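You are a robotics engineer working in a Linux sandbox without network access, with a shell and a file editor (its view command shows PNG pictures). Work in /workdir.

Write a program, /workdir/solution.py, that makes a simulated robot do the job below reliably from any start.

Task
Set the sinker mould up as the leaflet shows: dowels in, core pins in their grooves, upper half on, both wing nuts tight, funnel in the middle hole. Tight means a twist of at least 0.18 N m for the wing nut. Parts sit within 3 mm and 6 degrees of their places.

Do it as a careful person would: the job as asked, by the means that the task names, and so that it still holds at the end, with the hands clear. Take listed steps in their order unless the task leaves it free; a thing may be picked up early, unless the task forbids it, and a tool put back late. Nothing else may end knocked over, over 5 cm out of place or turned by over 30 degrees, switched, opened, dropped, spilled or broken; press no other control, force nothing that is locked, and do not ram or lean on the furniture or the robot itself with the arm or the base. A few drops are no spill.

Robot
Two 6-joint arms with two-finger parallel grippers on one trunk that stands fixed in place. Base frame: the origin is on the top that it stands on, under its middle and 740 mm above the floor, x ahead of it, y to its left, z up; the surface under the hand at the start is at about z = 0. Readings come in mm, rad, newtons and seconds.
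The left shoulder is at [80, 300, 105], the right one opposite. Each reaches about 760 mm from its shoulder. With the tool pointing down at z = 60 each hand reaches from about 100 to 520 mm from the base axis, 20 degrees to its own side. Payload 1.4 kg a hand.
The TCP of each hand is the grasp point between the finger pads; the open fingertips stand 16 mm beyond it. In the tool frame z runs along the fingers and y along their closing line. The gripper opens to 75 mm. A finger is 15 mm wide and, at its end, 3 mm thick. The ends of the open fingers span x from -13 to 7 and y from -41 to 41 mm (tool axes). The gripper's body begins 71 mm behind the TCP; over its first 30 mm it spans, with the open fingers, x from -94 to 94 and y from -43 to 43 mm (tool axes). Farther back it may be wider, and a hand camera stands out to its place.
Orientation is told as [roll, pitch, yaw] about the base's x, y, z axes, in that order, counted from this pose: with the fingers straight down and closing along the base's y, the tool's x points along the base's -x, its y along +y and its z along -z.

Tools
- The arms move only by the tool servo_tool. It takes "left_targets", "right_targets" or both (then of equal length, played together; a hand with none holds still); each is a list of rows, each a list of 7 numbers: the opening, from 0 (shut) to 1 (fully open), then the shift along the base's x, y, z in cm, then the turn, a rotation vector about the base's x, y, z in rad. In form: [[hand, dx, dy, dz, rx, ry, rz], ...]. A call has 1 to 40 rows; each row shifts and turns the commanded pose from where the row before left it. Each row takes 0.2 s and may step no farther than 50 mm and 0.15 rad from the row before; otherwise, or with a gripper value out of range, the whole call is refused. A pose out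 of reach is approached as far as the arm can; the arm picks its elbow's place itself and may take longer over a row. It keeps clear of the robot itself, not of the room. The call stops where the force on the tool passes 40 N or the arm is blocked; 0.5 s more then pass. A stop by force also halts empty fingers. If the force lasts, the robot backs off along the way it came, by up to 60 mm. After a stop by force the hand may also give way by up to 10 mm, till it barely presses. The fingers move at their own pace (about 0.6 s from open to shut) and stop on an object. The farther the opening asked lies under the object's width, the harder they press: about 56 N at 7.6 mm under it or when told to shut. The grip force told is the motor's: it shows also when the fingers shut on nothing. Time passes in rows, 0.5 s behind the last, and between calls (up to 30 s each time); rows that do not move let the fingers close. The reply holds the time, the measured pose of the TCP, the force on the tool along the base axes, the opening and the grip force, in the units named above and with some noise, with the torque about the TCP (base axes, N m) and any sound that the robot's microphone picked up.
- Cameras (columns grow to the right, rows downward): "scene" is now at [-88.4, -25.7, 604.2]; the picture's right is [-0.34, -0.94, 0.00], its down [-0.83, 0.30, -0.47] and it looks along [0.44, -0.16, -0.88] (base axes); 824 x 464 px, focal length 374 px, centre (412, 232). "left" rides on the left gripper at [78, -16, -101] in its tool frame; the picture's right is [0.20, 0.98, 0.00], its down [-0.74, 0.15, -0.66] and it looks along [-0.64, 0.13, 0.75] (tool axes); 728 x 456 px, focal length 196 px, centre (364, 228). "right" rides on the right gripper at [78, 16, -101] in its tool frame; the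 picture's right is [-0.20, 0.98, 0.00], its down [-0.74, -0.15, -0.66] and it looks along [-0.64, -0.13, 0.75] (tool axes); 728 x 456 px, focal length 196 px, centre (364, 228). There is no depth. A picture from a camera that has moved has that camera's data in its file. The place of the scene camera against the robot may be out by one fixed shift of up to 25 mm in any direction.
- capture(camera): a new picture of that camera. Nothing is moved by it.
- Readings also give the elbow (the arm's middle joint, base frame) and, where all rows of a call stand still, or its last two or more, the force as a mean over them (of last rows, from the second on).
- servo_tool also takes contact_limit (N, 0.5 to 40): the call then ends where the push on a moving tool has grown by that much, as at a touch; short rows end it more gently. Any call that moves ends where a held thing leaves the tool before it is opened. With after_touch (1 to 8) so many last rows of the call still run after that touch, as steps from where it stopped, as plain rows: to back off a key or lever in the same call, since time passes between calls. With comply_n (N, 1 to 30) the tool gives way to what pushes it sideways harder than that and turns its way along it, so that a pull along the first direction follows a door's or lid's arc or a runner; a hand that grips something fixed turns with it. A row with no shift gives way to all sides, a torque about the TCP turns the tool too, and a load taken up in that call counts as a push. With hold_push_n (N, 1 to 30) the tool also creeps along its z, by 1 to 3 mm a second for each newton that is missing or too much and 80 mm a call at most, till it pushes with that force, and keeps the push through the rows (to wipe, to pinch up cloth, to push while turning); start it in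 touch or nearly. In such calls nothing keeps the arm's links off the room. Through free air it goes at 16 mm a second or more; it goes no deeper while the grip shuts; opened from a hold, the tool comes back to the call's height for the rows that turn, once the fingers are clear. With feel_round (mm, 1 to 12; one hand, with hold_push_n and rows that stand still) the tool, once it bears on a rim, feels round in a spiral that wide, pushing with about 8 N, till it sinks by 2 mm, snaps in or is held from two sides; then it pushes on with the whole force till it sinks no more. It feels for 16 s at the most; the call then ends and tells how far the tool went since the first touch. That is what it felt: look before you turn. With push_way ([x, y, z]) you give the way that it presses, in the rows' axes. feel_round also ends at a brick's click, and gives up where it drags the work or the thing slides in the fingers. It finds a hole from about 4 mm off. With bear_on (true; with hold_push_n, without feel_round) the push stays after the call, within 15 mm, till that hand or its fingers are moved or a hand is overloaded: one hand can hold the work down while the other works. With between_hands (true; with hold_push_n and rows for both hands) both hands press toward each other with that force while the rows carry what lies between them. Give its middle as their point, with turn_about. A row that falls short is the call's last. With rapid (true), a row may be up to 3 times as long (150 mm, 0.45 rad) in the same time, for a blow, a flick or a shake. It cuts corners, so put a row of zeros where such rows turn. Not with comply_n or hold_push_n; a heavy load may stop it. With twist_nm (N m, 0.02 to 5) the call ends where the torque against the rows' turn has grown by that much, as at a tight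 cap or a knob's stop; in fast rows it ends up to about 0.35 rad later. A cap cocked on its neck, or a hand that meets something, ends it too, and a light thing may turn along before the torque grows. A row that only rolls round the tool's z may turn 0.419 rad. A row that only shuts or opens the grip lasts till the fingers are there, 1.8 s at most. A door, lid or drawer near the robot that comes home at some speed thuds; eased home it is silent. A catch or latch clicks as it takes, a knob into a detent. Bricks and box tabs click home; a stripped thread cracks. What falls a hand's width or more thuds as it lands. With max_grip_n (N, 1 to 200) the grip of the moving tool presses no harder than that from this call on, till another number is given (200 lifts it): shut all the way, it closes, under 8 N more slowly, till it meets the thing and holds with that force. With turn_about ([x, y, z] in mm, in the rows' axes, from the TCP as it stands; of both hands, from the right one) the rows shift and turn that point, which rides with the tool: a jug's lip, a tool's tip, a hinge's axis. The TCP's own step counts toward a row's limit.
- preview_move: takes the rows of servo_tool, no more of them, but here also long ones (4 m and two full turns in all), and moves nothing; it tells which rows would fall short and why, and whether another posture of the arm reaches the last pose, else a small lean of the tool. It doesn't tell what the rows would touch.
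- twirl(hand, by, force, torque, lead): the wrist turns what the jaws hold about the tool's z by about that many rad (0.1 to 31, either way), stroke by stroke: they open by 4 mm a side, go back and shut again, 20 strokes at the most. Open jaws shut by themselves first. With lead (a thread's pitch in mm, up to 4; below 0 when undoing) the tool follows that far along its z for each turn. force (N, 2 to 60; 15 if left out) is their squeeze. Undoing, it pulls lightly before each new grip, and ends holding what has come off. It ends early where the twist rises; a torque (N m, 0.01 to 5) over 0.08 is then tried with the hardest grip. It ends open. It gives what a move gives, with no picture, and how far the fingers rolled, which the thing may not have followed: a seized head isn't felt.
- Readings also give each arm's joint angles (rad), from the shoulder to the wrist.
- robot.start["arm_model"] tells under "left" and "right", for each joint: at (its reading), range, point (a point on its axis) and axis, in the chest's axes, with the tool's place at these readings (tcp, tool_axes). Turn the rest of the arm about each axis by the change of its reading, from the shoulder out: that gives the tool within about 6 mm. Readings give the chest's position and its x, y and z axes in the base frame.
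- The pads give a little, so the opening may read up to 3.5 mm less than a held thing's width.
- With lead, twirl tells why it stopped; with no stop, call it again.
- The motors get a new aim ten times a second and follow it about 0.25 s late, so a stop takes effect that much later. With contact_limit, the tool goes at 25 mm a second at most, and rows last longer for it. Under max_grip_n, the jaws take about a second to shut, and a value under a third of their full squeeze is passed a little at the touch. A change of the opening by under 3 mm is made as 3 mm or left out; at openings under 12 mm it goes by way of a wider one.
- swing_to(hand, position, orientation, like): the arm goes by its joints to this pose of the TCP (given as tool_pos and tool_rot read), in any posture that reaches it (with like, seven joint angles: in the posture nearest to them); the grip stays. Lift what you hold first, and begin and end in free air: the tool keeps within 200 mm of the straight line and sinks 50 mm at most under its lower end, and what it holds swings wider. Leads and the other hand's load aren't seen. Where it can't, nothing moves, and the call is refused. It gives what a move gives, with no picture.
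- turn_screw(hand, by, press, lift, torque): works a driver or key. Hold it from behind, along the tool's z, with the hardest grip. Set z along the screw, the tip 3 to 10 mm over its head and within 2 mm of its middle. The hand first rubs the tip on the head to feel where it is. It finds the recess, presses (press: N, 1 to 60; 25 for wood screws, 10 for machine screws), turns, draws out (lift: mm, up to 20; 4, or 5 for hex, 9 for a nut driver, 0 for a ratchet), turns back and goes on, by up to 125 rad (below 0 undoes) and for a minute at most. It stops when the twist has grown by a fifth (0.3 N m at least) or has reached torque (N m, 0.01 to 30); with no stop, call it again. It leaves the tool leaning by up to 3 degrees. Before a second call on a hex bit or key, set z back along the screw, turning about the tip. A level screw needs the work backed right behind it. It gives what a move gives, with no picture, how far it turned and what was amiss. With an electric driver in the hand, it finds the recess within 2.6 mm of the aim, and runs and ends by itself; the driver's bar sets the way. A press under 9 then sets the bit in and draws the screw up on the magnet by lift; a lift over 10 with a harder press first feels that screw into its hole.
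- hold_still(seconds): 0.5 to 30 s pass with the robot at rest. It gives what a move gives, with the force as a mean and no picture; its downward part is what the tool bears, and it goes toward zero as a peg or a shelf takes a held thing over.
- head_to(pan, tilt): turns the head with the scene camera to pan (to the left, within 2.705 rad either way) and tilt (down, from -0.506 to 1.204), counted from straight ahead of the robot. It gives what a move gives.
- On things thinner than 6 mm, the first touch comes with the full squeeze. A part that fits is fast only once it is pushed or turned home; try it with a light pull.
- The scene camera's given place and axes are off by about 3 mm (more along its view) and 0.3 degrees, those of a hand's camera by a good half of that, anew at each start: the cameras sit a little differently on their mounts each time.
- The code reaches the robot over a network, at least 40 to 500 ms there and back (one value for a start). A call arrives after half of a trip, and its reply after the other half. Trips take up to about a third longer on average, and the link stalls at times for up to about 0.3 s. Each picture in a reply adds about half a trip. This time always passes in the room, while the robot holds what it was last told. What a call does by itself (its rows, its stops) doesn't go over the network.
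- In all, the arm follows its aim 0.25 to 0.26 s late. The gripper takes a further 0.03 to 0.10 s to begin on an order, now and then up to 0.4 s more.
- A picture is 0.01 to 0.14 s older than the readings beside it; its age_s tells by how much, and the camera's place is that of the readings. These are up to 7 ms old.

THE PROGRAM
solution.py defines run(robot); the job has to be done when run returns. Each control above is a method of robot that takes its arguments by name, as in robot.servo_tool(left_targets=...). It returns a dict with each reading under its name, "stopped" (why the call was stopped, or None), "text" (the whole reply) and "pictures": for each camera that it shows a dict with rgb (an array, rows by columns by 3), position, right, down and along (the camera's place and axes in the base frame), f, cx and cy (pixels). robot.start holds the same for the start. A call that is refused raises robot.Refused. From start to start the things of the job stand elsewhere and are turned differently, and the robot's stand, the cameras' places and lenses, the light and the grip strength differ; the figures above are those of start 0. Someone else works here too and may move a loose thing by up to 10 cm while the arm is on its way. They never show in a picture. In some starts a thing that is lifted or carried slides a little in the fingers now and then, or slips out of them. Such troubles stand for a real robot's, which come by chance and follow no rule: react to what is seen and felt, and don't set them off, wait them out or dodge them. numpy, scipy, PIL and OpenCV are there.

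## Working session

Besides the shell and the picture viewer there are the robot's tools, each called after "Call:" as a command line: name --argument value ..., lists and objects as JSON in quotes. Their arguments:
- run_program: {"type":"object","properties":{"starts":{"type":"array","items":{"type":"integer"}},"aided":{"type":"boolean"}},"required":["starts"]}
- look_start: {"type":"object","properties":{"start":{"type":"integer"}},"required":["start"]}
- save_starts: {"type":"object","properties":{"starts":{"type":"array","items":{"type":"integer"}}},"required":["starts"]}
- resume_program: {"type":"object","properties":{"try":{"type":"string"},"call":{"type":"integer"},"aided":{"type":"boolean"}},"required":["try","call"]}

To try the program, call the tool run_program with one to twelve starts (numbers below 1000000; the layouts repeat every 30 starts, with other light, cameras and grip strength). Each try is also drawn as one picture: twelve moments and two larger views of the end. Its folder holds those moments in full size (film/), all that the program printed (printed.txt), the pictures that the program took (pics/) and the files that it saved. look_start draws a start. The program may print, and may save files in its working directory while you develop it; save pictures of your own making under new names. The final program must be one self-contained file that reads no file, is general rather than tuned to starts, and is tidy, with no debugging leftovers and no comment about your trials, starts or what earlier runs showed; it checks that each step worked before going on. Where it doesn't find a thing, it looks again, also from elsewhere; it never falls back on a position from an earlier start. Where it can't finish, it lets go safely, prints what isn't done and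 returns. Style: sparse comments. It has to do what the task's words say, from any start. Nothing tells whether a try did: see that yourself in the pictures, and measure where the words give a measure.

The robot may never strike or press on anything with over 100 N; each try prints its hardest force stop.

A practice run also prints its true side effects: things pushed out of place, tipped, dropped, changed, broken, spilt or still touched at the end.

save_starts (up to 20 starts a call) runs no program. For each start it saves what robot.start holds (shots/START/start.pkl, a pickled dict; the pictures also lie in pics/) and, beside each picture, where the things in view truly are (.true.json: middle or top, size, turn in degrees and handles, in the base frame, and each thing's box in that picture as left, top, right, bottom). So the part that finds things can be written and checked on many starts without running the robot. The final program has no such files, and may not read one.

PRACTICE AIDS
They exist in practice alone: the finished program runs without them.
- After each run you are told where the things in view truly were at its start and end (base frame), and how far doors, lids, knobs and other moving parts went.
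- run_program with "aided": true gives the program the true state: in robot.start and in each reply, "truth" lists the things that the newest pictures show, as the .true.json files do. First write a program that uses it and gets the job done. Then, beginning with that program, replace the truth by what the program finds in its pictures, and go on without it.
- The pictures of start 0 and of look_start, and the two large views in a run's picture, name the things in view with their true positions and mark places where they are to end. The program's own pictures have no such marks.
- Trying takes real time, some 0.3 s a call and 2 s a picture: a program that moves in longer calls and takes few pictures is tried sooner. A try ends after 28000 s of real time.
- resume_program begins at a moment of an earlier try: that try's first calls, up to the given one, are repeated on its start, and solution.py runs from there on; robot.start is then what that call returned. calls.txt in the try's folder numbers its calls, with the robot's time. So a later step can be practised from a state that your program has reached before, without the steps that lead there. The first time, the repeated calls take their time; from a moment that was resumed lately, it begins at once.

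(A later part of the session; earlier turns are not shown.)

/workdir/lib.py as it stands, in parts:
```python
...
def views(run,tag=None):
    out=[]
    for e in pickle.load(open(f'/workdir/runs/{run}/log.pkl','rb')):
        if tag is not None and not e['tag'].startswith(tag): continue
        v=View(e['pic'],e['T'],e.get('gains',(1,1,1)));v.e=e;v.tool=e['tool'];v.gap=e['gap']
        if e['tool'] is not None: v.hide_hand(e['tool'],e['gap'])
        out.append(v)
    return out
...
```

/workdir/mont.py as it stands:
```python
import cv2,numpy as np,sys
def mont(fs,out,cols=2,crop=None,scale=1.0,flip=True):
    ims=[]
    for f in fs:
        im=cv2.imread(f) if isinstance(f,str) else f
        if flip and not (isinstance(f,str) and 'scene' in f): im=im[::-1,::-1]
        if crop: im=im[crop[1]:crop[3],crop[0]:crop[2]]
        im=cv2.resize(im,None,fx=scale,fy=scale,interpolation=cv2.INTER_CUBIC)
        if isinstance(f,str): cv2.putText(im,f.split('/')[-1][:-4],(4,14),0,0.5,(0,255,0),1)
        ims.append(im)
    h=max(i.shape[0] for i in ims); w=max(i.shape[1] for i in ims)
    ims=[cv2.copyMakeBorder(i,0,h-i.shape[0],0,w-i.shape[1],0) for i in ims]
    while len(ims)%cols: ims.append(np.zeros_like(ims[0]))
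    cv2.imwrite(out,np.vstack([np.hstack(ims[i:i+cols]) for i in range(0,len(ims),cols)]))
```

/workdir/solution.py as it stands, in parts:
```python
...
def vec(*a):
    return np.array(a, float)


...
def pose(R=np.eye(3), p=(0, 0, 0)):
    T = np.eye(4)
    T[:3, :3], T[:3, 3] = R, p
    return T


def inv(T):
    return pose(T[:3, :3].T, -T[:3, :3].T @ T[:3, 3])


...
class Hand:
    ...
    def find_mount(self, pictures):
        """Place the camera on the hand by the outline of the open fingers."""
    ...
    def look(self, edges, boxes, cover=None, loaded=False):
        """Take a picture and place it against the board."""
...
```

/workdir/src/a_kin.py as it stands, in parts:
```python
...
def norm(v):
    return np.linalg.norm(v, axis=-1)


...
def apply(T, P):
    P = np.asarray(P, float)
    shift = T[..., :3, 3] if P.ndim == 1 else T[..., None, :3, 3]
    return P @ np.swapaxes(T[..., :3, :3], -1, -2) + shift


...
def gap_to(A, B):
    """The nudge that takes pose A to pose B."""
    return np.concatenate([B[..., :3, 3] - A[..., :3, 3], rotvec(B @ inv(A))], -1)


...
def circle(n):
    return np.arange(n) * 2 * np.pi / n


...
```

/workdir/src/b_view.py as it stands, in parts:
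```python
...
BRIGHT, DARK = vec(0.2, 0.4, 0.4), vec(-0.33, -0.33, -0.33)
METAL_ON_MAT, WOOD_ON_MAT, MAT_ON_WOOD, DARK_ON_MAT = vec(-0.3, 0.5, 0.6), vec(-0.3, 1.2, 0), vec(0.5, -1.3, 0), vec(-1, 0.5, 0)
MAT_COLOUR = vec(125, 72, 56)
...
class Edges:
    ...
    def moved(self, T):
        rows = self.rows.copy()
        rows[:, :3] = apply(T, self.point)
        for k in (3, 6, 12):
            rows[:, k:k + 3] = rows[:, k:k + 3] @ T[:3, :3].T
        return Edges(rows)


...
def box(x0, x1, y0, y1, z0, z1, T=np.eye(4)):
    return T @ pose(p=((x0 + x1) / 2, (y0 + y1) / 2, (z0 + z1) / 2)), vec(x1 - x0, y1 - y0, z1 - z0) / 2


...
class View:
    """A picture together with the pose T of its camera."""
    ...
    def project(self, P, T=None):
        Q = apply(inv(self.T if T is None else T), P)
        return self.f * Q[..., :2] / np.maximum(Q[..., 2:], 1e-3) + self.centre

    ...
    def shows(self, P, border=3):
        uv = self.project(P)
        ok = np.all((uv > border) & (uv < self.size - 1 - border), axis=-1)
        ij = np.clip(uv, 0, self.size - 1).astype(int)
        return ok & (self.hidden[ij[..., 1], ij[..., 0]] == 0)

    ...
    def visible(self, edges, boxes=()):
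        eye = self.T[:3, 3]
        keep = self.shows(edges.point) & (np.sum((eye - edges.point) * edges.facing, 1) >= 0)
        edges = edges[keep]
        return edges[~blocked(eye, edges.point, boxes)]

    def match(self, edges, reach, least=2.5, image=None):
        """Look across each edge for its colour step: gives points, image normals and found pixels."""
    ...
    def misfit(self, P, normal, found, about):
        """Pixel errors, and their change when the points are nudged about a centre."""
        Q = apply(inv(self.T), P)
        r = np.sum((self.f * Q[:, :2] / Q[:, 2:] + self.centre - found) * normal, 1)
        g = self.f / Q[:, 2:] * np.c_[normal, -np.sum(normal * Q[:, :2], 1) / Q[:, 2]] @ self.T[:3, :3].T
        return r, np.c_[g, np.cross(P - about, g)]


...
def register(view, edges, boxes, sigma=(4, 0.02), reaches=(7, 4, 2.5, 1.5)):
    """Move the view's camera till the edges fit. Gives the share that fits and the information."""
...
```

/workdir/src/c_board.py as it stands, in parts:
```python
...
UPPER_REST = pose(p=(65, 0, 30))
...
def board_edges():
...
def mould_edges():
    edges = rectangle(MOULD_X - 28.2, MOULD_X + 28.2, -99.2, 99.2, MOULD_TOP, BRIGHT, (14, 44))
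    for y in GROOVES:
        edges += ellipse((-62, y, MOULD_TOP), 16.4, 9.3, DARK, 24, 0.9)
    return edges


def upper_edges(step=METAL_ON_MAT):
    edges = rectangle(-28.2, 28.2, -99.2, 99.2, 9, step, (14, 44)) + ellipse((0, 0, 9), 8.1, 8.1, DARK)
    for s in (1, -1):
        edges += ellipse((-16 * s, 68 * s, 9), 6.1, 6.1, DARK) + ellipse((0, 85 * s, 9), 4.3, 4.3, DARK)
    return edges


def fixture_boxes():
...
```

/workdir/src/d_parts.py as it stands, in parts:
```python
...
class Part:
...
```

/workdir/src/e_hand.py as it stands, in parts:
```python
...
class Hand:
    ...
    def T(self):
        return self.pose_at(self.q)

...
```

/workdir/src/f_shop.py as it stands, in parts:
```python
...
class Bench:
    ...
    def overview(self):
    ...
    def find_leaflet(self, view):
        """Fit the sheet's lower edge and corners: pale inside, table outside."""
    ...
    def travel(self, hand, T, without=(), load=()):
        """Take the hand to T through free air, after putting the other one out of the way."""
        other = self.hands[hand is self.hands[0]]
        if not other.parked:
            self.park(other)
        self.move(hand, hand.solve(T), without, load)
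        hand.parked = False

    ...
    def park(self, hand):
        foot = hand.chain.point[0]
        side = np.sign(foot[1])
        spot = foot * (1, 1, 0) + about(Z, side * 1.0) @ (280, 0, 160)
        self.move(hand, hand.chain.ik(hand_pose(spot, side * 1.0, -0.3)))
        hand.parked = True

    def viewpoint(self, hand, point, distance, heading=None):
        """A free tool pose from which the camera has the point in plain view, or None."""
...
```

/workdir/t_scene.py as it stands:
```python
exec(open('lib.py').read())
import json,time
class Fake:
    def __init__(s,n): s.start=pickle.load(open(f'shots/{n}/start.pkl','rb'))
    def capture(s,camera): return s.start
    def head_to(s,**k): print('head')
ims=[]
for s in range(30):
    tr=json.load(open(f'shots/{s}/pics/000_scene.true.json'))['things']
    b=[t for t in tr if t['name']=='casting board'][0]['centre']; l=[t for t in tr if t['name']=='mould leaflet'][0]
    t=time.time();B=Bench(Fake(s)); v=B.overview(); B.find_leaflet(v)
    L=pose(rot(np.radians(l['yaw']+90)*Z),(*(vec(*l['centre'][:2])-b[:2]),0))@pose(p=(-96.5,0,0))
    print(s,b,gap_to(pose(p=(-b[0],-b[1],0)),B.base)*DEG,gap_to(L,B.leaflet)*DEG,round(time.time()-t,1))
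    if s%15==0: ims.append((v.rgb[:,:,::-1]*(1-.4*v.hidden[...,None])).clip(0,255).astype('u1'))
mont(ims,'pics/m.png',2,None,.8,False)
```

View /workdir/pics/m.png

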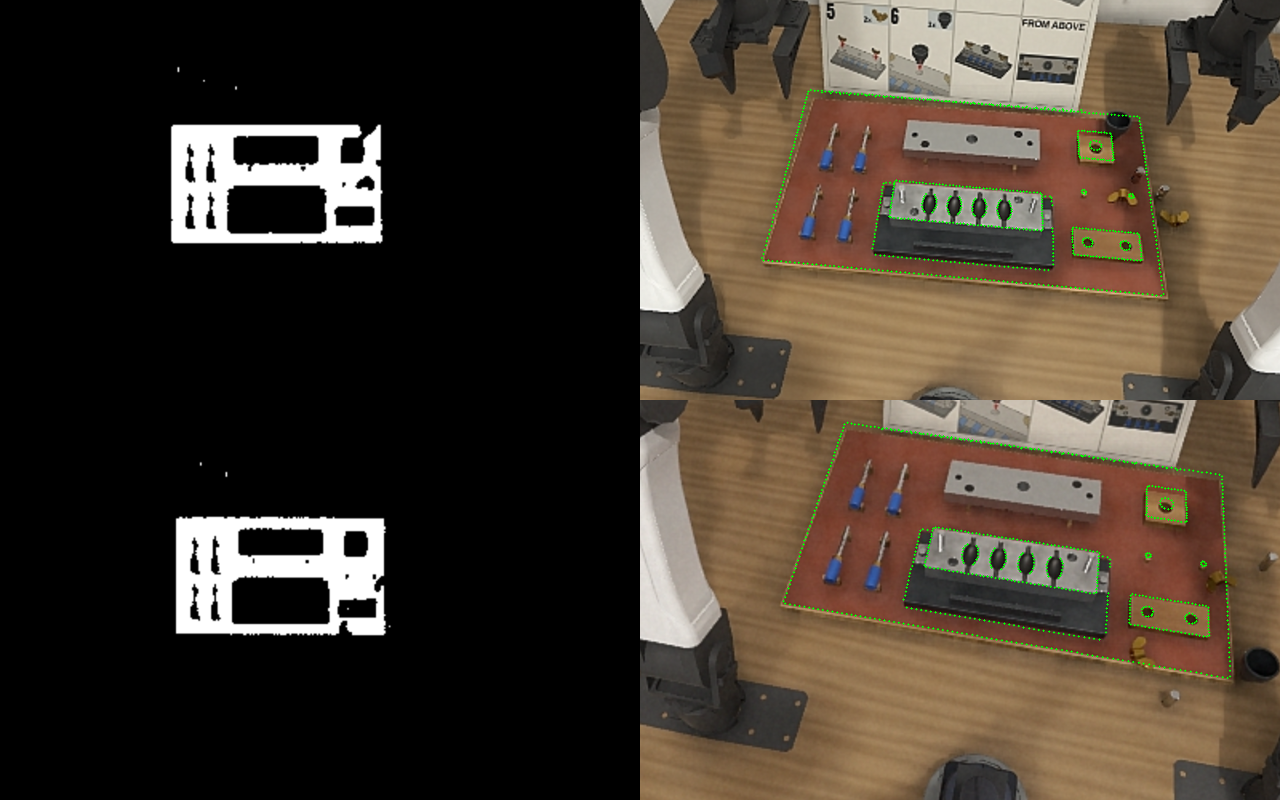

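```bash
cd /workdir && sed -i 's/^    out=\[\]$/    out=[]/; s/v=View(e\[.pic.\],e\[.T.\],e.get(.gains.,(1,1,1)));/v=View(e["pic"],e["T"]);v.rgb*=np.float32(e.get("gains",1));/' lib.py && cat > t_s3.py <<'E'
exec(open('lib.py').read())
V=views('008_start0')
for st in (vec(.5,-1.3,0),vec(.8,-1.6,.8),vec(.8,-1.5,.5)):
    MAT_ON_WOOD=st
    E=board_edges()+mould_edges()+upper_edges().moved(UPPER_REST);B=fixture_boxes()+[box(-28,28,-99,99,-9,9,UPPER_REST)]
    out=[]
    for v in V:
        v.T=v.e['T'];g,n,H=register(v,E,B)
        P,nn,f=v.match(v.visible(E[:280],B),2); r,_=v.misfit(P,nn,f,v.T[:3,3]); r=r[abs(r)<1.5]
        out.append([g/n,r.mean(),r.std(),*gap_to(v.e['T'],v.T)[:3]])
    print(st,np.mean(out,0),np.std(out,0))
E
python3 t_s3.py; sed -i 's/vec(0.5, -1.3, 0), vec(-1, 0.5, 0)/vec(0.8, -1.6, 0.8), vec(-1, 0.5, 0)/' src/b_view.py;  python3 t_scene.py | cut -c1-150
```

```text
[ 0.5 -1.3  0. ] [ 0.94 -0.02  0.27  0.    0.01 -0.01] [0.05 0.11 0.12 0.05 0.07 0.02]
[ 0.8 -1.6  0.8] [ 0.95 -0.01  0.25  0.13  0.    0.14] [0.05 0.08 0.1  0.15 0.24 0.16]
[ 0.8 -1.5  0.5] [ 0.95 -0.02  0.24  0.08  0.01  0.07] [0.05 0.1  0.11 0.09 0.15 0.1 ]
0 [340.0, 0.0, 14.0] [ 0.32  5.17 -0.    0.    0.    0.04] [ 0.44 -0.36  0.    0.    0.   -0.09] 2.4
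1 [290.0, 0.0, 14.0] [-12.97   4.72  -0.     0.     0.    -0.16] [ 0.77 -2.37 -0.    0.    0.    0.22] 0.5
2 [340.0, 0.0, 14.0] [-11.6    3.74  -0.     0.     0.    -0.  ] [-1.18  0.24  0.    0.    0.   -0.11] 0.5
3 [340.0, 50.0, 14.0] [-13.26  -2.97  -0.     0.     0.     0.04] [-0.5   2.33 -0.    0.    0.   -1.  ] 0.5
4 [340.0, 0.0, 14.0] [ -6.29 -10.17  -0.     0.     0.    -0.06] [-1.23 -0.59 -0.    0.    0.    0.  ] 0.8
5 [340.0, 0.0, 14.0] [13.66 -3.92 -0.    0.    0.    0.03] [-0.13 -1.45  0.    0.    0.   -0.42] 0.5
6 [340.0, 0.0, 14.0] [ 9.99  2.32 -0.    0.    0.   -0.12] [ 0.41 -0.82  0.    0.    0.    0.18] 0.5
7 [290.0, 0.0, 14.0] [ 0.2  12.97 -0.    0.    0.   -0.03] [ 0.44  0.08  0.    0.    0.   -0.29] 0.5
8 [340.0, 0.0, 14.0] [ 4.56 -5.63 -0.    0.    0.   -0.16] [ 0.15 -1.02 -0.    0.    0.   -0.11] 0.6
9 [340.0, 0.0, 14.0] [ -1.53 -11.18  -0.     0.     0.     0.26] [-2.38 -0.12 -0.    0.    0.   -0.13] 0.5
10 [340.0, 0.0, 14.0] [-17.83   2.03  -0.     0.     0.     0.15] [ 0.25 -1.5   0.    0.    0.    0.  ] 0.5
11 [340.0, 0.0, 14.0] [-8.7   6.91 -0.    0.    0.   -0.32] [-0.8  0.  -0.   0.   0.  -0.4] 0.5
12 [290.0, 0.0, 14.0] [-17.21   2.01  -0.     0.     0.    -0.12] [-0.12 -0.62  0.    0.    0.    0.25] 0.7
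13 [340.0, 0.0, 14.0] [ 6.47  3.36 -0.    0.    0.    0.13] [-1.51 -3.68  0.    0.    0.    1.  ] 0.5
14 [340.0, 0.0, 14.0] [ -2.38 -11.98  -0.     0.     0.     0.23] [ 0.19 -1.18 -0.    0.    0.    0.2 ] 0.5
15 [340.0, 0.0, 14.0] [13.22  3.11 -0.    0.    0.    0.05] [-0.5 -2.5  0.   0.   0.   0.5] 0.5
16 [340.0, 0.0, 14.0] [ 8.33  1.96 -0.    0.    0.    0.29] [ 1.49 -1.32  0.    0.    0.    2.  ] 0.6
17 [340.0, 50.0, 14.0] [-9.57  6.34 -0.    0.    0.    0.03] [-0.56 -1.13  0.    0.    0.   -0.1 ] 0.6
18 [290.0, -50.0, 14.0] [ 0.46 -8.93 -0.    0.    0.    0.09] [ 0.5  -2.    0.    0.    0.    0.67] 0.5
19 [340.0, 0.0, 14.0] [-13.58  -8.92  -0.     0.     0.     0.07] [ 0.03 -0.65 -0.    0.    0.   -0.29] 2.3
20 [340.0, 100.0, 14.0] [-4.97  3.75 -0.    0.    0.   -0.04] [-0.01 -0.55 -0.    0.    0.   -0.18] 0.5
21 [340.0, -100.0, 14.0] [-6.44 13.67 -0.    0.    0.    0.13] [ 3.49  1.32 -0.    0.    0.    0.  ] 0.6
22 [340.0, 0.0, 14.0] [ 2.69 12.99 -0.    0.    0.    0.25] [-0.06 -0.95  0.    0.    0.    0.18] 0.7
23 [340.0, 0.0, 14.0] [-0.61 -3.72 -0.    0.    0.   -0.08] [-1.2  0.5 -0.   0.   0.  -0.6] 0.5
24 [340.0, 0.0, 14.0] [-4.36  8.43 -0.    0.    0.    0.05] [-1.05 -0.91 -0.    0.    0.   -0.09] 0.6
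25 [340.0, 50.0, 14.0] [-15.66   1.75  -0.     0.     0.    -0.34] [-0.56 -2.03 -0.    0.    0.    0.17] 0.6
26 [340.0, 100.0, 14.0] [-20.45   2.74  -0.     0.     0.    -0.13] [ 0.77  0.45 -0.    0.    0.   -0.3 ] 2.7
27 [340.0, 0.0, 14.0] [-18.23   7.64  -0.     0.     0.     0.21] [ 1.    0.67 -0.    0.    0.   -0.17] 2.6
28 [340.0, 0.0, 14.0] [17.29 -0.44 -0.    0.    0.    0.07] [-0.07 -1.43  0.    0.    0.    0.29] 0.6
29 [340.0, 0.0, 14.0] [  0.07 -12.69  -0.     0.     0.    -0.17] [-0.16 -0.37 -0.    0.    0.   -0.07] 0.5
```

```bash
cd /workdir && cat > dev_common.py <<'E'


import pickle, time
np.set_printoptions(precision=2, suppress=True, linewidth=170)
DEG = vec(1, 1, 1, 57.3, 57.3, 57.3)
LOG = []
def keep(view, tag='', **kw):
    LOG.append(dict(pic=view.picture, T=view.T, tool=view.tool, gap=getattr(view, 'gap', 0), tag=tag,
                    gains=view.rgb.sum((0, 1)) / view.picture['rgb'].sum((0, 1)), hidden=np.packbits(view.hidden > 0), **kw))
def things(reply, name):
    return [t for t in reply['truth'] if t['name'] == name]
E
cat > dev_exp4.py <<'E'
def run(robot):
    try:
        B = Bench(robot)
        b = things(robot.start, 'casting board')[0]['centre']
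        truth = [dict(t, centre=vec(*t['centre']) - (b[0], b[1], 0)) for t in robot.start['truth']]
        v = B.overview(); B.find_leaflet(v); keep(v, 'scene', truth=truth, base=B.base, leaflet=B.leaflet)
        B.parts = [Part(UPPER, UPPER_REST)]
        R, L = B.hands
        for h in B.hands:
            h.find_mount([(robot.capture(camera=h.side)['pictures'][h.side], h.gap) for _ in range(2)])
            print(h.side, gap_to(h.told_mount, h.mount) * DEG)
        def see(h, P, d, heading, tag):
            T = B.viewpoint(h, vec(*P), d, heading)
            if T is None: print('no viewpoint', P); return
            try: B.travel(h, T)
            except Trouble as e: print(e); return
            pre = h.T; v = B.look(h); keep(v, tag)
            print(tag, v.fit, 'at', h.T[:3, 3], 'surprise', gap_to(pre, h.T) * DEG)
        for P, hd in (((-40, -130, 0), 0.6), ((-130, -230, 0), 0), ((30, -260, 0), 0), ((110, -110, 0), 0.6)):
            see(R, P, 125, hd, 'survey')
        B.parts += [Part(FUNNEL, pose(p=t['centre'] + 3 * Z)) for t in truth if t['name'] in ('steel dowel', 'wing nut', 'pouring funnel')]
        for t in truth:
            if t['name'] in ('steel dowel', 'wing nut', 'pouring funnel'):
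                for hd in (-0.5, 1.0):
                    see(R, t['centre'], 60, hd, 'close ' + t['name'])
        B.parts = B.parts[:1]
        for P, hd in (((-40, 130, 0), -0.6), ((90, 130, 0), 0)):
            see(L, P, 125, hd, 'survey')
        B.park(L)
        keep(B.overview(), 'scene')
    finally:
        pickle.dump(LOG, open('log.pkl', 'wb'))
E
cat > mk.sh <<'E'
#!/bin/bash
cd /workdir; cat src/[a-y]_*.py "$@" > solution.py; python3 -m py_compile solution.py
E
chmod +x mk.sh; ./mk.sh dev_common.py dev_exp4.py
```

```text
(no output)
```

Call:
run_program --starts '[2]' --aided true

```text
start 2: the program ran to its end; ended at 86 s after 42 calls; force stops 0; side effects: none; picture: runs/009_start2/film.png
truly, at the start (base frame, mm): core pin middle [267.0, 210.0, 28.0], turned -90.0 degrees; core pin middle [267.0, 160.0, 28.0], turned -90.0 degrees; core pin middle [382.0, 210.0, 28.0], turned -90.0 degrees; core pin middle [382.0, 160.0, 28.0], turned -90.0 degrees; steel dowel middle [468.0, -141.0, 28.0], turned 94.0 degrees; steel dowel middle [437.0, -138.0, 28.0], turned 53.0 degrees; upper mould half middle [405.0, 0.0, 30.0], turned -90.0 degrees; pouring funnel middle [301.0, -241.0, 33.0], turned -50.0 degrees; wing nut middle [169.0, -120.0, 7.0], turned -139.0 degrees; wing nut middle [480.0, -196.0, 22.0], turned -8.0 degrees; casting board middle [340.0, 0.0, 14.0], turned -90.0 degrees; sinker mould middle [266.0, 0.0, 49.0], turned -90.0 degrees; mould leaflet middle [628.0, 27.0, 133.0], turned -89.0 degrees
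truly, at the end (base frame, mm): core pin middle [267.0, 210.0, 28.0], turned -90.0 degrees; core pin middle [267.0, 160.0, 28.0], turned -90.0 degrees; core pin middle [382.0, 210.0, 28.0], turned -90.0 degrees; core pin middle [382.0, 160.0, 28.0], turned -90.0 degrees; steel dowel middle [468.0, -141.0, 28.0], turned 94.0 degrees; steel dowel middle [437.0, -138.0, 28.0], turned 53.0 degrees; upper mould half middle [405.0, 0.0, 30.0], turned -90.0 degrees; pouring funnel middle [301.0, -241.0, 33.0], turned -50.0 degrees; wing nut middle [169.0, -120.0, 7.0], turned -139.0 degrees; wing nut middle [480.0, -196.0, 22.0], turned -8.0 degrees
right [ 0.35  0.39 -1.45  0.06  0.04 -0.03]
left [-0.45  0.09  1.28  0.17  0.04 -0.11]
survey (582, 591) at [  13.67 -113.95  125.25] surprise [12.76 -8.26 -0.94 -0.13  1.91  0.54]
survey (582, 616) at [ -79.46 -228.22  124.39] surprise [-0.46  2.17 -0.59  0.58 -0.03  0.25]
survey (266, 269) at [  82.92 -256.82  126.75] surprise [ 0.97  1.98  1.71 -0.11 -0.48  0.09]
survey (336, 350) at [ 122.66 -105.8   131.17] surprise [-1.59 -0.37 -0.98 -0.12  0.19  0.09]
close steel dowel (113, 113) at [ 153.31 -151.64  101.55] surprise [-0.39  0.9  -0.58  0.14  0.19  0.17]
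close steel dowel (301, 348) at [ 145.94 -116.68   95.76] surprise [-0.5  -0.02 -0.82  0.04  0.1  -0.12]
close steel dowel (163, 166) at [ 132.33 -168.61   88.27] surprise [-0.07  0.72 -0.54  0.16  0.18  0.02]
close steel dowel (394, 453) at [ 112.47 -112.24   94.61] surprise [ 0.15 -0.54 -0.35  0.05  0.09 -0.14]
close pouring funnel (204, 208) at [   5.66 -263.51   93.21] surprise [ 0.06 -0.11 -0.15 -0.17  0.16 -0.08]
close pouring funnel (395, 404) at [ -14.31 -200.42   94.18] surprise [ 0.82 -0.71  0.08 -0.06 -0.26 -0.02]
close wing nut (309, 353) at [-135.93 -157.34   67.69] surprise [ 0.24 -1.35 -0.04 -0.03  0.01 -0.23]
close wing nut (263, 295) at [-161.28 -102.88   65.97] surprise [-1.03  1.3  -0.04  0.06  0.02  0.4 ]
close wing nut (98, 102) at [ 161.87 -235.56   82.05] surprise [-1.05  0.38 -1.75  0.21  0.3   0.01]
close wing nut (333, 391) at [ 156.79 -170.43   88.45] surprise [ 0.04 -0.72 -0.58  0.13  0.06 -0.18]
survey (639, 648) at [ 16.34 108.22 123.52] surprise [10.45  3.6  -1.38 -0.82  4.23  1.76]
survey (246, 254) at [101.08 128.5  132.8 ] surprise [-1.58 -3.22  0.81 -0.18 -0.18 -0.68]
```

```bash
cd /workdir && sed -i "/surprise/d; /print(h.side/d" dev_exp4.py && ./mk.sh dev_common.py dev_exp4.py
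```

```text
(no output)
```

Call:
run_program --starts '[0,3,9,12,13,15,17,19,21,22,25,28]' --aided true

```text
start 0: the program ran to its end; ended at 76 s after 42 calls; force stops 0; side effects: none; picture: runs/010_start0/film.png
truly, at the start (base frame, mm): core pin middle [267.0, 210.0, 28.0], turned -90.0 degrees; core pin middle [267.0, 160.0, 28.0], turned -90.0 degrees; core pin middle [382.0, 210.0, 28.0], turned -90.0 degrees; core pin middle [382.0, 160.0, 28.0], turned -90.0 degrees; steel dowel middle [355.0, -141.0, 28.0], turned 32.0 degrees; steel dowel middle [220.0, -281.0, 6.0], turned 180.0 degrees; upper mould half middle [405.0, 0.0, 30.0], turned -90.0 degrees; pouring funnel middle [306.0, -172.0, 33.0], turned 29.0 degrees; wing nut middle [357.0, -291.0, 8.0], turned -91.0 degrees; wing nut middle [299.0, -241.0, 22.0], turned -115.0 degrees; casting board middle [340.0, 0.0, 14.0], turned -90.0 degrees; sinker mould middle [266.0, 0.0, 49.0], turned -90.0 degrees; mould leaflet middle [622.0, -29.0, 133.0], turned -88.0 degrees
truly, at the end (base frame, mm): core pin middle [267.0, 210.0, 28.0], turned -90.0 degrees; core pin middle [267.0, 160.0, 28.0], turned -90.0 degrees; core pin middle [382.0, 210.0, 28.0], turned -90.0 degrees; core pin middle [382.0, 160.0, 28.0], turned -90.0 degrees; steel dowel middle [355.0, -141.0, 28.0], turned 32.0 degrees; steel dowel middle [220.0, -281.0, 6.0], turned 180.0 degrees; upper mould half middle [405.0, 0.0, 30.0], turned -90.0 degrees; pouring funnel middle [306.0, -172.0, 33.0], turned 29.0 degrees; wing nut middle [357.0, -291.0, 8.0], turned -91.0 degrees; wing nut middle [299.0, -241.0, 22.0], turned -115.0 degrees

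start 3: the program ran to its end; ended at 74 s after 42 calls; force stops 0; side effects: none; picture: runs/010_start3/film.png
truly, at the start (base frame, mm): core pin middle [267.0, 260.0, 28.0], turned -90.0 degrees; core pin middle [267.0, 210.0, 28.0], turned -90.0 degrees; core pin middle [382.0, 260.0, 28.0], turned -90.0 degrees; core pin middle [382.0, 210.0, 28.0], turned -90.0 degrees; steel dowel middle [373.0, -245.0, 14.0], turned 123.0 degrees; steel dowel middle [461.0, -137.0, 28.0], turned 157.0 degrees; upper mould half middle [405.0, 50.0, 30.0], turned -90.0 degrees; pouring funnel middle [484.0, 14.0, 33.0], turned 164.0 degrees; wing nut middle [172.0, -104.0, 9.0], turned 4.0 degrees; wing nut middle [183.0, -218.0, 11.0], turned 176.0 degrees; casting board middle [340.0, 50.0, 14.0], turned -90.0 degrees; sinker mould middle [266.0, 50.0, 49.0], turned -90.0 degrees; mould leaflet middle [632.0, 61.0, 133.0], turned -90.0 degrees
truly, at the end (base frame, mm): core pin middle [267.0, 260.0, 28.0], turned -90.0 degrees; core pin middle [267.0, 210.0, 28.0], turned -90.0 degrees; core pin middle [382.0, 260.0, 28.0], turned -90.0 degrees; core pin middle [382.0, 210.0, 28.0], turned -90.0 degrees; steel dowel middle [373.0, -245.0, 14.0], turned 123.0 degrees; steel dowel middle [461.0, -137.0, 28.0], turned 157.0 degrees; upper mould half middle [405.0, 50.0, 30.0], turned -90.0 degrees; pouring funnel middle [484.0, 14.0, 33.0], turned 164.0 degrees; wing nut middle [172.0, -104.0, 9.0], turned 4.0 degrees; wing nut middle [183.0, -218.0, 11.0], turned 176.0 degrees

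start 9: the program ran to its end; ended at 77 s after 42 calls; force stops 0; side effects: none; picture: runs/010_start9/film.png
truly, at the start (base frame, mm): core pin middle [267.0, 210.0, 28.0], turned -90.0 degrees; core pin middle [267.0, 160.0, 28.0], turned -90.0 degrees; core pin middle [382.0, 210.0, 28.0], turned -90.0 degrees; core pin middle [382.0, 160.0, 28.0], turned -90.0 degrees; steel dowel middle [468.0, -90.0, 28.0], turned -151.0 degrees; steel dowel middle [394.0, -315.0, 14.0], turned -140.0 degrees; upper mould half middle [405.0, 0.0, 30.0], turned -90.0 degrees; pouring funnel middle [474.0, 38.0, 33.0], turned -52.0 degrees; wing nut middle [417.0, -262.0, 22.0], turned -176.0 degrees; wing nut middle [498.0, -169.0, 10.0], turned -100.0 degrees; casting board middle [340.0, 0.0, 14.0], turned -90.0 degrees; sinker mould middle [266.0, 0.0, 49.0], turned -90.0 degrees; mould leaflet middle [626.0, -3.0, 133.0], turned -90.0 degrees
truly, at the end (base frame, mm): core pin middle [267.0, 210.0, 28.0], turned -90.0 degrees; core pin middle [267.0, 160.0, 28.0], turned -90.0 degrees; core pin middle [382.0, 210.0, 28.0], turned -90.0 degrees; core pin middle [382.0, 160.0, 28.0], turned -90.0 degrees; steel dowel middle [468.0, -90.0, 28.0], turned -151.0 degrees; steel dowel middle [394.0, -315.0, 14.0], turned -140.0 degrees; upper mould half middle [405.0, 0.0, 30.0], turned -90.0 degrees; pouring funnel middle [474.0, 38.0, 33.0], turned -52.0 degrees; wing nut middle [417.0, -262.0, 22.0], turned -176.0 degrees; wing nut middle [498.0, -169.0, 10.0], turned -100.0 degrees

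start 12: the program ran to its end; ended at 81 s after 42 calls; force stops 0; side effects: none; picture: runs/010_start12/film.png
truly, at the start (base frame, mm): core pin middle [217.0, 210.0, 28.0], turned -90.0 degrees; core pin middle [217.0, 160.0, 28.0], turned -90.0 degrees; core pin middle [332.0, 210.0, 28.0], turned -90.0 degrees; core pin middle [332.0, 160.0, 28.0], turned -90.0 degrees; steel dowel middle [317.0, -272.0, 14.0], turned 36.0 degrees; steel dowel middle [366.0, -281.0, 6.0], turned 180.0 degrees; upper mould half middle [355.0, 0.0, 30.0], turned -90.0 degrees; pouring funnel middle [437.0, 40.0, 33.0], turned -85.0 degrees; wing nut middle [437.0, -240.0, 22.0], turned -1.0 degrees; wing nut middle [438.0, -85.0, 22.0], turned 25.0 degrees; casting board middle [290.0, 0.0, 14.0], turned -90.0 degrees; mould leaflet middle [570.0, 0.0, 133.0], turned -90.0 degrees; sinker mould middle [216.0, 0.0, 49.0], turned -90.0 degrees
truly, at the end (base frame, mm): core pin middle [217.0, 210.0, 28.0], turned -90.0 degrees; core pin middle [217.0, 160.0, 28.0], turned -90.0 degrees; core pin middle [332.0, 210.0, 28.0], turned -90.0 degrees; core pin middle [332.0, 160.0, 28.0], turned -90.0 degrees; steel dowel middle [317.0, -272.0, 14.0], turned 36.0 degrees; steel dowel middle [366.0, -281.0, 6.0], turned 180.0 degrees; upper mould half middle [355.0, 0.0, 30.0], turned -90.0 degrees; pouring funnel middle [437.0, 40.0, 33.0], turned -85.0 degrees; wing nut middle [437.0, -240.0, 22.0], turned -1.0 degrees; wing nut middle [438.0, -85.0, 22.0], turned 25.0 degrees

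start 13: the program ran to its end; ended at 93 s after 42 calls; force stops 0; side effects: none; picture: runs/010_start13/film.png
truly, at the start (base frame, mm): core pin middle [267.0, 210.0, 28.0], turned -90.0 degrees; core pin middle [267.0, 160.0, 28.0], turned -90.0 degrees; core pin middle [382.0, 210.0, 28.0], turned -90.0 degrees; core pin middle [382.0, 160.0, 28.0], turned -90.0 degrees; steel dowel middle [198.0, -214.0, 28.0], turned 144.0 degrees; steel dowel middle [235.0, -295.0, 14.0], turned -140.0 degrees; upper mould half middle [405.0, 0.0, 30.0], turned -90.0 degrees; pouring funnel middle [397.0, -139.0, 33.0], turned 4.0 degrees; wing nut middle [443.0, -272.0, 11.0], turned 153.0 degrees; wing nut middle [359.0, -281.0, 9.0], turned -129.0 degrees; mould leaflet middle [627.0, -93.0, 133.0], turned -91.0 degrees; casting board middle [340.0, 0.0, 14.0], turned -90.0 degrees; sinker mould middle [266.0, 0.0, 49.0], turned -90.0 degrees
truly, at the end (base frame, mm): core pin middle [267.0, 210.0, 28.0], turned -90.0 degrees; core pin middle [267.0, 160.0, 28.0], turned -90.0 degrees; core pin middle [382.0, 210.0, 28.0], turned -90.0 degrees; core pin middle [382.0, 160.0, 28.0], turned -90.0 degrees; steel dowel middle [198.0, -214.0, 28.0], turned 144.0 degrees; steel dowel middle [235.0, -295.0, 14.0], turned -140.0 degrees; upper mould half middle [405.0, 0.0, 30.0], turned -90.0 degrees; pouring funnel middle [397.0, -139.0, 33.0], turned 4.0 degrees; wing nut middle [443.0, -272.0, 11.0], turned 153.0 degrees; wing nut middle [359.0, -281.0, 9.0], turned -129.0 degrees

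start 15: the program ran to its end; ended at 84 s after 42 calls; force stops 0; side effects: none; picture: runs/010_start15/film.png
truly, at the start (base frame, mm): core pin middle [267.0, 210.0, 28.0], turned -90.0 degrees; core pin middle [267.0, 160.0, 28.0], turned -90.0 degrees; core pin middle [382.0, 210.0, 28.0], turned -90.0 degrees; core pin middle [382.0, 160.0, 28.0], turned -90.0 degrees; steel dowel middle [411.0, -251.0, 28.0], turned 124.0 degrees; steel dowel middle [150.0, -164.0, 14.0], turned -162.0 degrees; upper mould half middle [405.0, 0.0, 30.0], turned -90.0 degrees; pouring funnel middle [311.0, -293.0, 19.0], turned 118.0 degrees; wing nut middle [486.0, -4.0, 22.0], turned -38.0 degrees; wing nut middle [504.0, -208.0, 11.0], turned 101.0 degrees; casting board middle [340.0, 0.0, 14.0], turned -90.0 degrees; sinker mould middle [266.0, 0.0, 49.0], turned -90.0 degrees; mould leaflet middle [620.0, 0.0, 133.0], turned -90.0 degrees
truly, at the end (base frame, mm): core pin middle [267.0, 210.0, 28.0], turned -90.0 degrees; core pin middle [267.0, 160.0, 28.0], turned -90.0 degrees; core pin middle [382.0, 210.0, 28.0], turned -90.0 degrees; core pin middle [382.0, 160.0, 28.0], turned -90.0 degrees; steel dowel middle [411.0, -251.0, 28.0], turned 124.0 degrees; steel dowel middle [150.0, -164.0, 14.0], turned -162.0 degrees; upper mould half middle [405.0, 0.0, 30.0], turned -90.0 degrees; pouring funnel middle [311.0, -293.0, 19.0], turned 118.0 degrees; wing nut middle [486.0, -4.0, 22.0], turned -38.0 degrees; wing nut middle [504.0, -208.0, 11.0], turned 101.0 degrees

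start 17: the program ran to its end; ended at 67 s after 42 calls; force stops 0; side effects: none; picture: runs/010_start17/film.png
truly, at the start (base frame, mm): core pin middle [267.0, 260.0, 28.0], turned -90.0 degrees; core pin middle [267.0, 210.0, 28.0], turned -90.0 degrees; core pin middle [382.0, 260.0, 28.0], turned -90.0 degrees; core pin middle [382.0, 210.0, 28.0], turned -90.0 degrees; steel dowel middle [469.0, -22.0, 28.0], turned -25.0 degrees; steel dowel middle [171.0, -135.0, 14.0], turned 131.0 degrees; upper mould half middle [405.0, 50.0, 30.0], turned -90.0 degrees; pouring funnel middle [266.0, -249.0, 14.0], turned 5.0 degrees; wing nut middle [461.0, -84.0, 22.0], turned 104.0 degrees; wing nut middle [187.0, -229.0, 8.0], turned 33.0 degrees; casting board middle [340.0, 50.0, 14.0], turned -90.0 degrees; sinker mould middle [266.0, 50.0, 49.0], turned -90.0 degrees; mould leaflet middle [614.0, 22.0, 133.0], turned -88.0 degrees
truly, at the end (base frame, mm): core pin middle [267.0, 260.0, 28.0], turned -90.0 degrees; core pin middle [267.0, 210.0, 28.0], turned -90.0 degrees; core pin middle [382.0, 260.0, 28.0], turned -90.0 degrees; core pin middle [382.0, 210.0, 28.0], turned -90.0 degrees; steel dowel middle [469.0, -22.0, 28.0], turned -25.0 degrees; steel dowel middle [171.0, -135.0, 14.0], turned 131.0 degrees; upper mould half middle [405.0, 50.0, 30.0], turned -90.0 degrees; pouring funnel middle [266.0, -249.0, 14.0], turned 5.0 degrees; wing nut middle [461.0, -84.0, 22.0], turned 104.0 degrees; wing nut middle [187.0, -229.0, 8.0], turned 33.0 degrees

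start 19: the program ran to its end; ended at 92 s after 42 calls; force stops 0; side effects: none; picture: runs/010_start19/film.png
truly, at the start (base frame, mm): core pin middle [267.0, 210.0, 28.0], turned -90.0 degrees; core pin middle [267.0, 160.0, 28.0], turned -90.0 degrees; core pin middle [382.0, 210.0, 28.0], turned -90.0 degrees; core pin middle [382.0, 160.0, 28.0], turned -90.0 degrees; steel dowel middle [164.0, -214.0, 14.0], turned -46.0 degrees; steel dowel middle [308.0, -148.0, 28.0], turned -16.0 degrees; upper mould half middle [405.0, 0.0, 30.0], turned -90.0 degrees; pouring funnel middle [359.0, -176.0, 33.0], turned 12.0 degrees; wing nut middle [404.0, -281.0, 9.0], turned -136.0 degrees; wing nut middle [475.0, -233.0, 22.0], turned -28.0 degrees; mould leaflet middle [629.0, 68.0, 133.0], turned -90.0 degrees; casting board middle [340.0, 0.0, 14.0], turned -90.0 degrees; sinker mould middle [266.0, 0.0, 49.0], turned -90.0 degrees
truly, at the end (base frame, mm): core pin middle [267.0, 210.0, 28.0], turned -90.0 degrees; core pin middle [267.0, 160.0, 28.0], turned -90.0 degrees; core pin middle [382.0, 210.0, 28.0], turned -90.0 degrees; core pin middle [382.0, 160.0, 28.0], turned -90.0 degrees; steel dowel middle [164.0, -214.0, 14.0], turned -46.0 degrees; steel dowel middle [308.0, -148.0, 28.0], turned -16.0 degrees; upper mould half middle [405.0, 0.0, 30.0], turned -90.0 degrees; pouring funnel middle [359.0, -176.0, 33.0], turned 12.0 degrees; wing nut middle [404.0, -281.0, 9.0], turned -136.0 degrees; wing nut middle [475.0, -233.0, 22.0], turned -28.0 degrees

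start 21: the program ran to its end; ended at 82 s after 42 calls; force stops 0; side effects: none; picture: runs/010_start21/film.png
truly, at the start (base frame, mm): core pin middle [267.0, 110.0, 28.0], turned -90.0 degrees; core pin middle [267.0, 60.0, 28.0], turned -90.0 degrees; core pin middle [382.0, 110.0, 28.0], turned -90.0 degrees; core pin middle [382.0, 60.0, 28.0], turned -90.0 degrees; steel dowel middle [179.0, 41.0, 14.0], turned -125.0 degrees; steel dowel middle [209.0, -335.0, 28.0], turned 99.0 degrees; upper mould half middle [405.0, -100.0, 30.0], turned -90.0 degrees; pouring funnel middle [486.0, -226.0, 33.0], turned -108.0 degrees; wing nut middle [512.0, -79.0, 8.0], turned -128.0 degrees; wing nut middle [298.0, -411.0, 8.0], turned -17.0 degrees; casting board middle [340.0, -100.0, 14.0], turned -90.0 degrees; sinker mould middle [266.0, -100.0, 49.0], turned -90.0 degrees; mould leaflet middle [628.0, -163.0, 133.0], turned -91.0 degrees
truly, at the end (base frame, mm): core pin middle [267.0, 110.0, 28.0], turned -90.0 degrees; core pin middle [267.0, 60.0, 28.0], turned -90.0 degrees; core pin middle [382.0, 110.0, 28.0], turned -90.0 degrees; core pin middle [382.0, 60.0, 28.0], turned -90.0 degrees; steel dowel middle [179.0, 41.0, 14.0], turned -125.0 degrees; steel dowel middle [209.0, -335.0, 28.0], turned 99.0 degrees; upper mould half middle [405.0, -100.0, 30.0], turned -90.0 degrees; pouring funnel middle [486.0, -226.0, 33.0], turned -108.0 degrees; wing nut middle [512.0, -79.0, 8.0], turned -128.0 degrees; wing nut middle [203.0, -406.0, 8.0], turned -11.0 degrees

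start 22: the program ran to its end; ended at 76 s after 42 calls; force stops 0; side effects: none; picture: runs/010_start22/film.png
truly, at the start (base frame, mm): core pin middle [267.0, 210.0, 28.0], turned -90.0 degrees; core pin middle [267.0, 160.0, 28.0], turned -90.0 degrees; core pin middle [382.0, 210.0, 28.0], turned -90.0 degrees; core pin middle [382.0, 160.0, 28.0], turned -90.0 degrees; steel dowel middle [209.0, -139.0, 28.0], turned -100.0 degrees; steel dowel middle [452.0, -256.0, 28.0], turned 40.0 degrees; upper mould half middle [405.0, 0.0, 30.0], turned -90.0 degrees; pouring funnel middle [488.0, -128.0, 33.0], turned 90.0 degrees; wing nut middle [241.0, -280.0, 11.0], turned 163.0 degrees; wing nut middle [330.0, -161.0, 22.0], turned 51.0 degrees; casting board middle [340.0, 0.0, 14.0], turned -90.0 degrees; sinker mould middle [266.0, 0.0, 49.0], turned -90.0 degrees; mould leaflet middle [625.0, -6.0, 133.0], turned -89.0 degrees
truly, at the end (base frame, mm): core pin middle [267.0, 210.0, 28.0], turned -90.0 degrees; core pin middle [267.0, 160.0, 28.0], turned -90.0 degrees; core pin middle [382.0, 210.0, 28.0], turned -90.0 degrees; core pin middle [382.0, 160.0, 28.0], turned -90.0 degrees; steel dowel middle [209.0, -139.0, 28.0], turned -100.0 degrees; steel dowel middle [452.0, -256.0, 28.0], turned 40.0 degrees; upper mould half middle [405.0, 0.0, 30.0], turned -90.0 degrees; pouring funnel middle [488.0, -128.0, 33.0], turned 90.0 degrees; wing nut middle [241.0, -280.0, 11.0], turned 163.0 degrees; wing nut middle [330.0, -161.0, 22.0], turned 51.0 degrees

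start 25: the program ran to its end; ended at 82 s after 42 calls; force stops 0; side effects: none; picture: runs/010_start25/film.png
truly, at the start (base frame, mm): core pin middle [267.0, 260.0, 28.0], turned -90.0 degrees; core pin middle [267.0, 210.0, 28.0], turned -90.0 degrees; core pin middle [382.0, 260.0, 28.0], turned -90.0 degrees; core pin middle [382.0, 210.0, 28.0], turned -90.0 degrees; steel dowel middle [322.0, -278.0, 14.0], turned 84.0 degrees; steel dowel middle [429.0, -197.0, 28.0], turned -79.0 degrees; upper mould half middle [405.0, 50.0, 30.0], turned -90.0 degrees; pouring funnel middle [170.0, -197.0, 19.0], turned -33.0 degrees; wing nut middle [476.0, 1.0, 22.0], turned -24.0 degrees; wing nut middle [341.0, -223.0, 11.0], turned -133.0 degrees; casting board middle [340.0, 50.0, 14.0], turned -90.0 degrees; sinker mould middle [266.0, 50.0, 49.0], turned -90.0 degrees; mould leaflet middle [618.0, 42.0, 133.0], turned -92.0 degrees
truly, at the end (base frame, mm): core pin middle [267.0, 260.0, 28.0], turned -90.0 degrees; core pin middle [267.0, 210.0, 28.0], turned -90.0 degrees; core pin middle [382.0, 260.0, 28.0], turned -90.0 degrees; core pin middle [382.0, 210.0, 28.0], turned -90.0 degrees; steel dowel middle [322.0, -278.0, 14.0], turned 84.0 degrees; steel dowel middle [429.0, -197.0, 28.0], turned -79.0 degrees; upper mould half middle [405.0, 50.0, 30.0], turned -90.0 degrees; pouring funnel middle [170.0, -197.0, 19.0], turned -33.0 degrees; wing nut middle [476.0, 1.0, 22.0], turned -24.0 degrees; wing nut middle [341.0, -223.0, 11.0], turned -133.0 degrees

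start 28: the program ran to its end; ended at 72 s after 42 calls; force stops 0; side effects: none; picture: runs/010_start28/film.png
truly, at the start (base frame, mm): core pin middle [267.0, 210.0, 28.0], turned -90.0 degrees; core pin middle [267.0, 160.0, 28.0], turned -90.0 degrees; core pin middle [382.0, 210.0, 28.0], turned -90.0 degrees; core pin middle [382.0, 160.0, 28.0], turned -90.0 degrees; steel dowel middle [363.0, -172.0, 28.0], turned -66.0 degrees; steel dowel middle [191.0, -134.0, 28.0], turned -125.0 degrees; upper mould half middle [405.0, 0.0, 30.0], turned -90.0 degrees; pouring funnel middle [457.0, -286.0, 14.0], turned 16.0 degrees; wing nut middle [365.0, -294.0, 8.0], turned 175.0 degrees; wing nut middle [488.0, 34.0, 22.0], turned 134.0 degrees; casting board middle [340.0, 0.0, 14.0], turned -90.0 degrees; sinker mould middle [266.0, 0.0, 49.0], turned -90.0 degrees; mould leaflet middle [620.0, 0.0, 133.0], turned -90.0 degrees
truly, at the end (base frame, mm): core pin middle [267.0, 210.0, 28.0], turned -90.0 degrees; core pin middle [267.0, 160.0, 28.0], turned -90.0 degrees; core pin middle [382.0, 210.0, 28.0], turned -90.0 degrees; core pin middle [382.0, 160.0, 28.0], turned -90.0 degrees; steel dowel middle [363.0, -172.0, 28.0], turned -66.0 degrees; steel dowel middle [191.0, -134.0, 28.0], turned -125.0 degrees; upper mould half middle [405.0, 0.0, 30.0], turned -90.0 degrees; pouring funnel middle [457.0, -286.0, 14.0], turned 16.0 degrees; wing nut middle [365.0, -294.0, 8.0], turned 175.0 degrees; wing nut middle [488.0, 34.0, 22.0], turned 134.0 degrees
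```

```bash
cd /workdir && cat >> lib.py <<'E'
def load(run):
    V=[]
    for e in pickle.load(open(f'/workdir/runs/{run}/log.pkl','rb')):
        v=View(e['pic'],e['T']);v.rgb*=np.float32(e['gains']);v.e=e;v.tool=e['tool'];v.gap=e['gap']
        v.hidden=np.unpackbits(e['hidden']).reshape(v.hidden.shape);V.append(v)
    return V
def crop(v,P,mm=32,size=150,image=None,marks=()):
    c=v.project(vec(*P)); d=apply(inv(v.T),vec(*P))[2]; k=size/(2*mm*v.f/d)
    M=np.array([[k,0,size/2-c[0]*k],[0,k,size/2-c[1]*k]])
    im=cv2.warpAffine(np.clip(v.rgb[:,:,::-1]*1.2 if image is None else image,0,255).astype('u1'),M,(size,size),flags=cv2.INTER_CUBIC)
    if im.ndim==2: im=cv2.cvtColor(im,cv2.COLOR_GRAY2BGR)
    for i,m in enumerate(marks):
        for u in v.project(m): cv2.circle(im,tuple(np.clip(np.round((M@[*u,1])*16),-1e6,1e6).astype(int)),8,[(0,255,0),(255,0,255),(255,255,0)][i%3],-1,cv2.LINE_AA,4)
    return im[::-1,::-1].copy() if v.tool is not None else im
E
cat > t_c.py <<'E'
exec(open('lib.py').read())
import sys
name=sys.argv[1]; ims=[]
for s in map(int,sys.argv[2:]):
    V=load(f'010_start{s}'); tr=[t for t in V[0].e['truth'] if t['name']==name]
    for t in tr:
        vs=[v for v in V if v.e['tag']=='close '+name and v.shows(t['centre'])]
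        vs=sorted(vs,key=lambda v:norm(v.T[:3,3]-t['centre']))[:2]
        for v in vs+[V[0]]:
            l=np.log(v.rgb+6); u=l[...,0]-l[...,1]; w=l[...,1]-l[...,2]
            ims+=[crop(v,t['centre']),crop(v,t['centre'],image=u*300+30),crop(v,t['centre'],image=w*200+30)]
mont(ims,'pics/m.png',9,None,1,False)
E
python3 t_c.py 'wing nut' 3 13 15 22
```

```text
(no output)
```

View /workdir/pics/m.png

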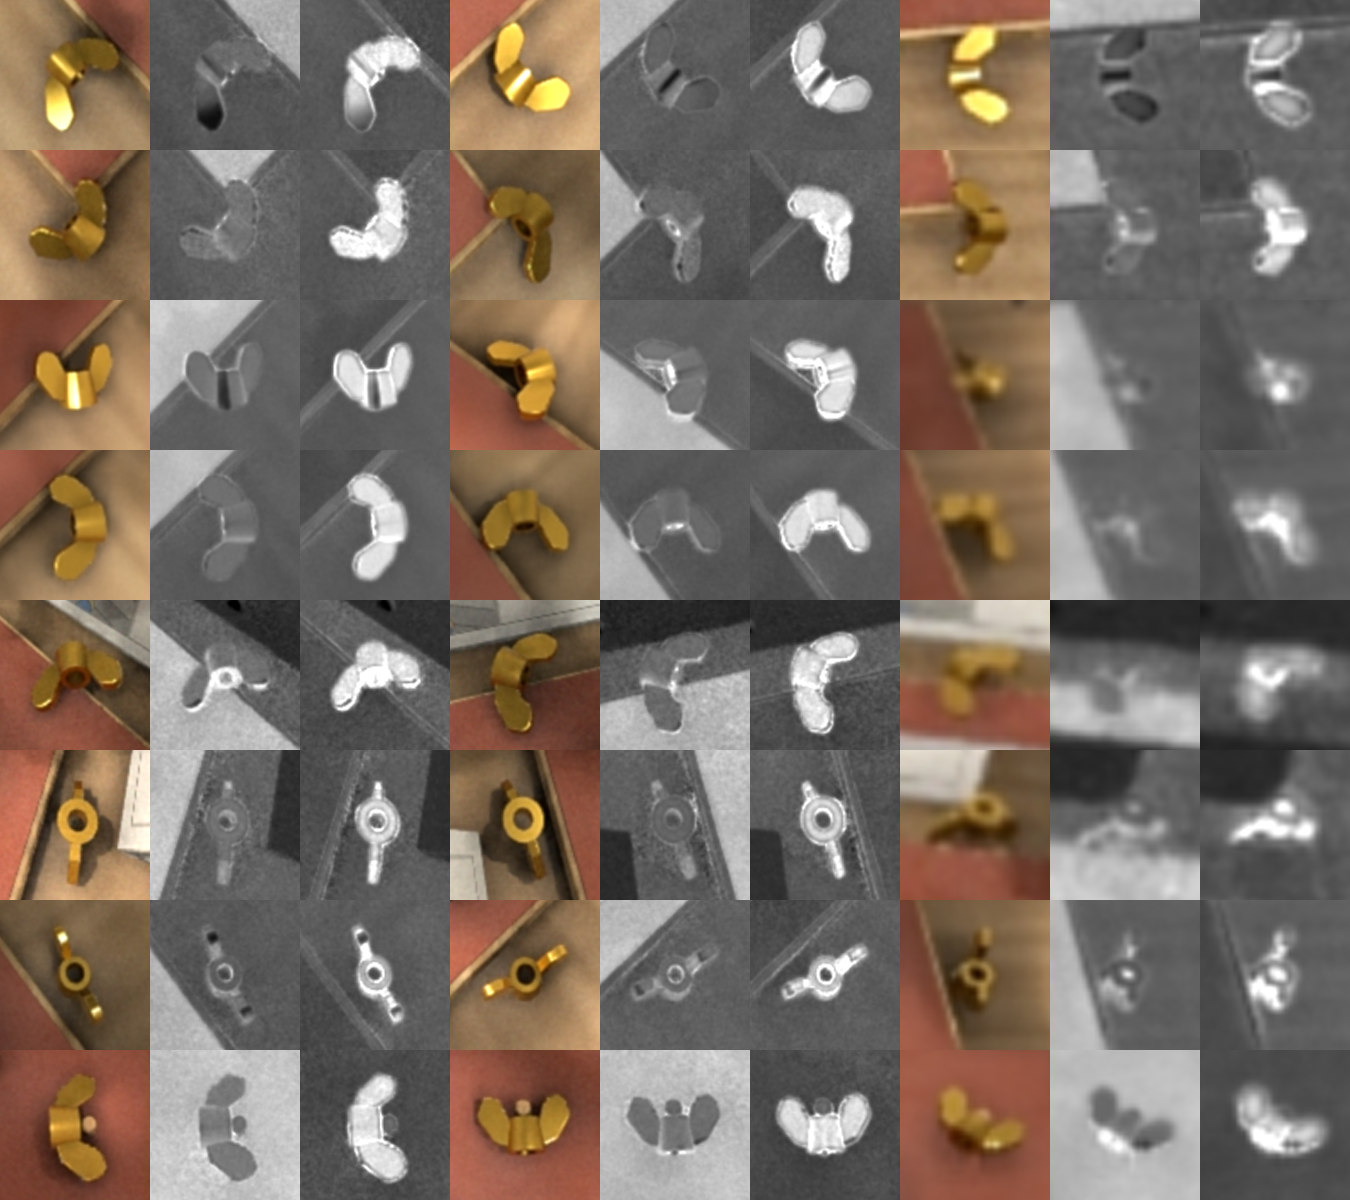

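```bash
cd /workdir && sed -i 's/ims+=\[crop(v,t\[.centre.\]),crop.*/ims+=[crop(v,t["centre"],28,130),crop(v,t["centre"],28,130,image=(u+w)*200+50)]/' t_c.py && python3 t_c.py 'steel dowel' 0 3 12 13 17 21 && cp pics/m.png pics/m2.png && python3 t_c.py 'pouring funnel' 3 17 25 28 && python3 -c "
import cv2,numpy as np
a=cv2.imread('pics/m2.png');b=cv2.imread('pics/m.png');cv2.imwrite('pics/m.png',np.vstack([a,b]))"
```

```text
(no output)
```

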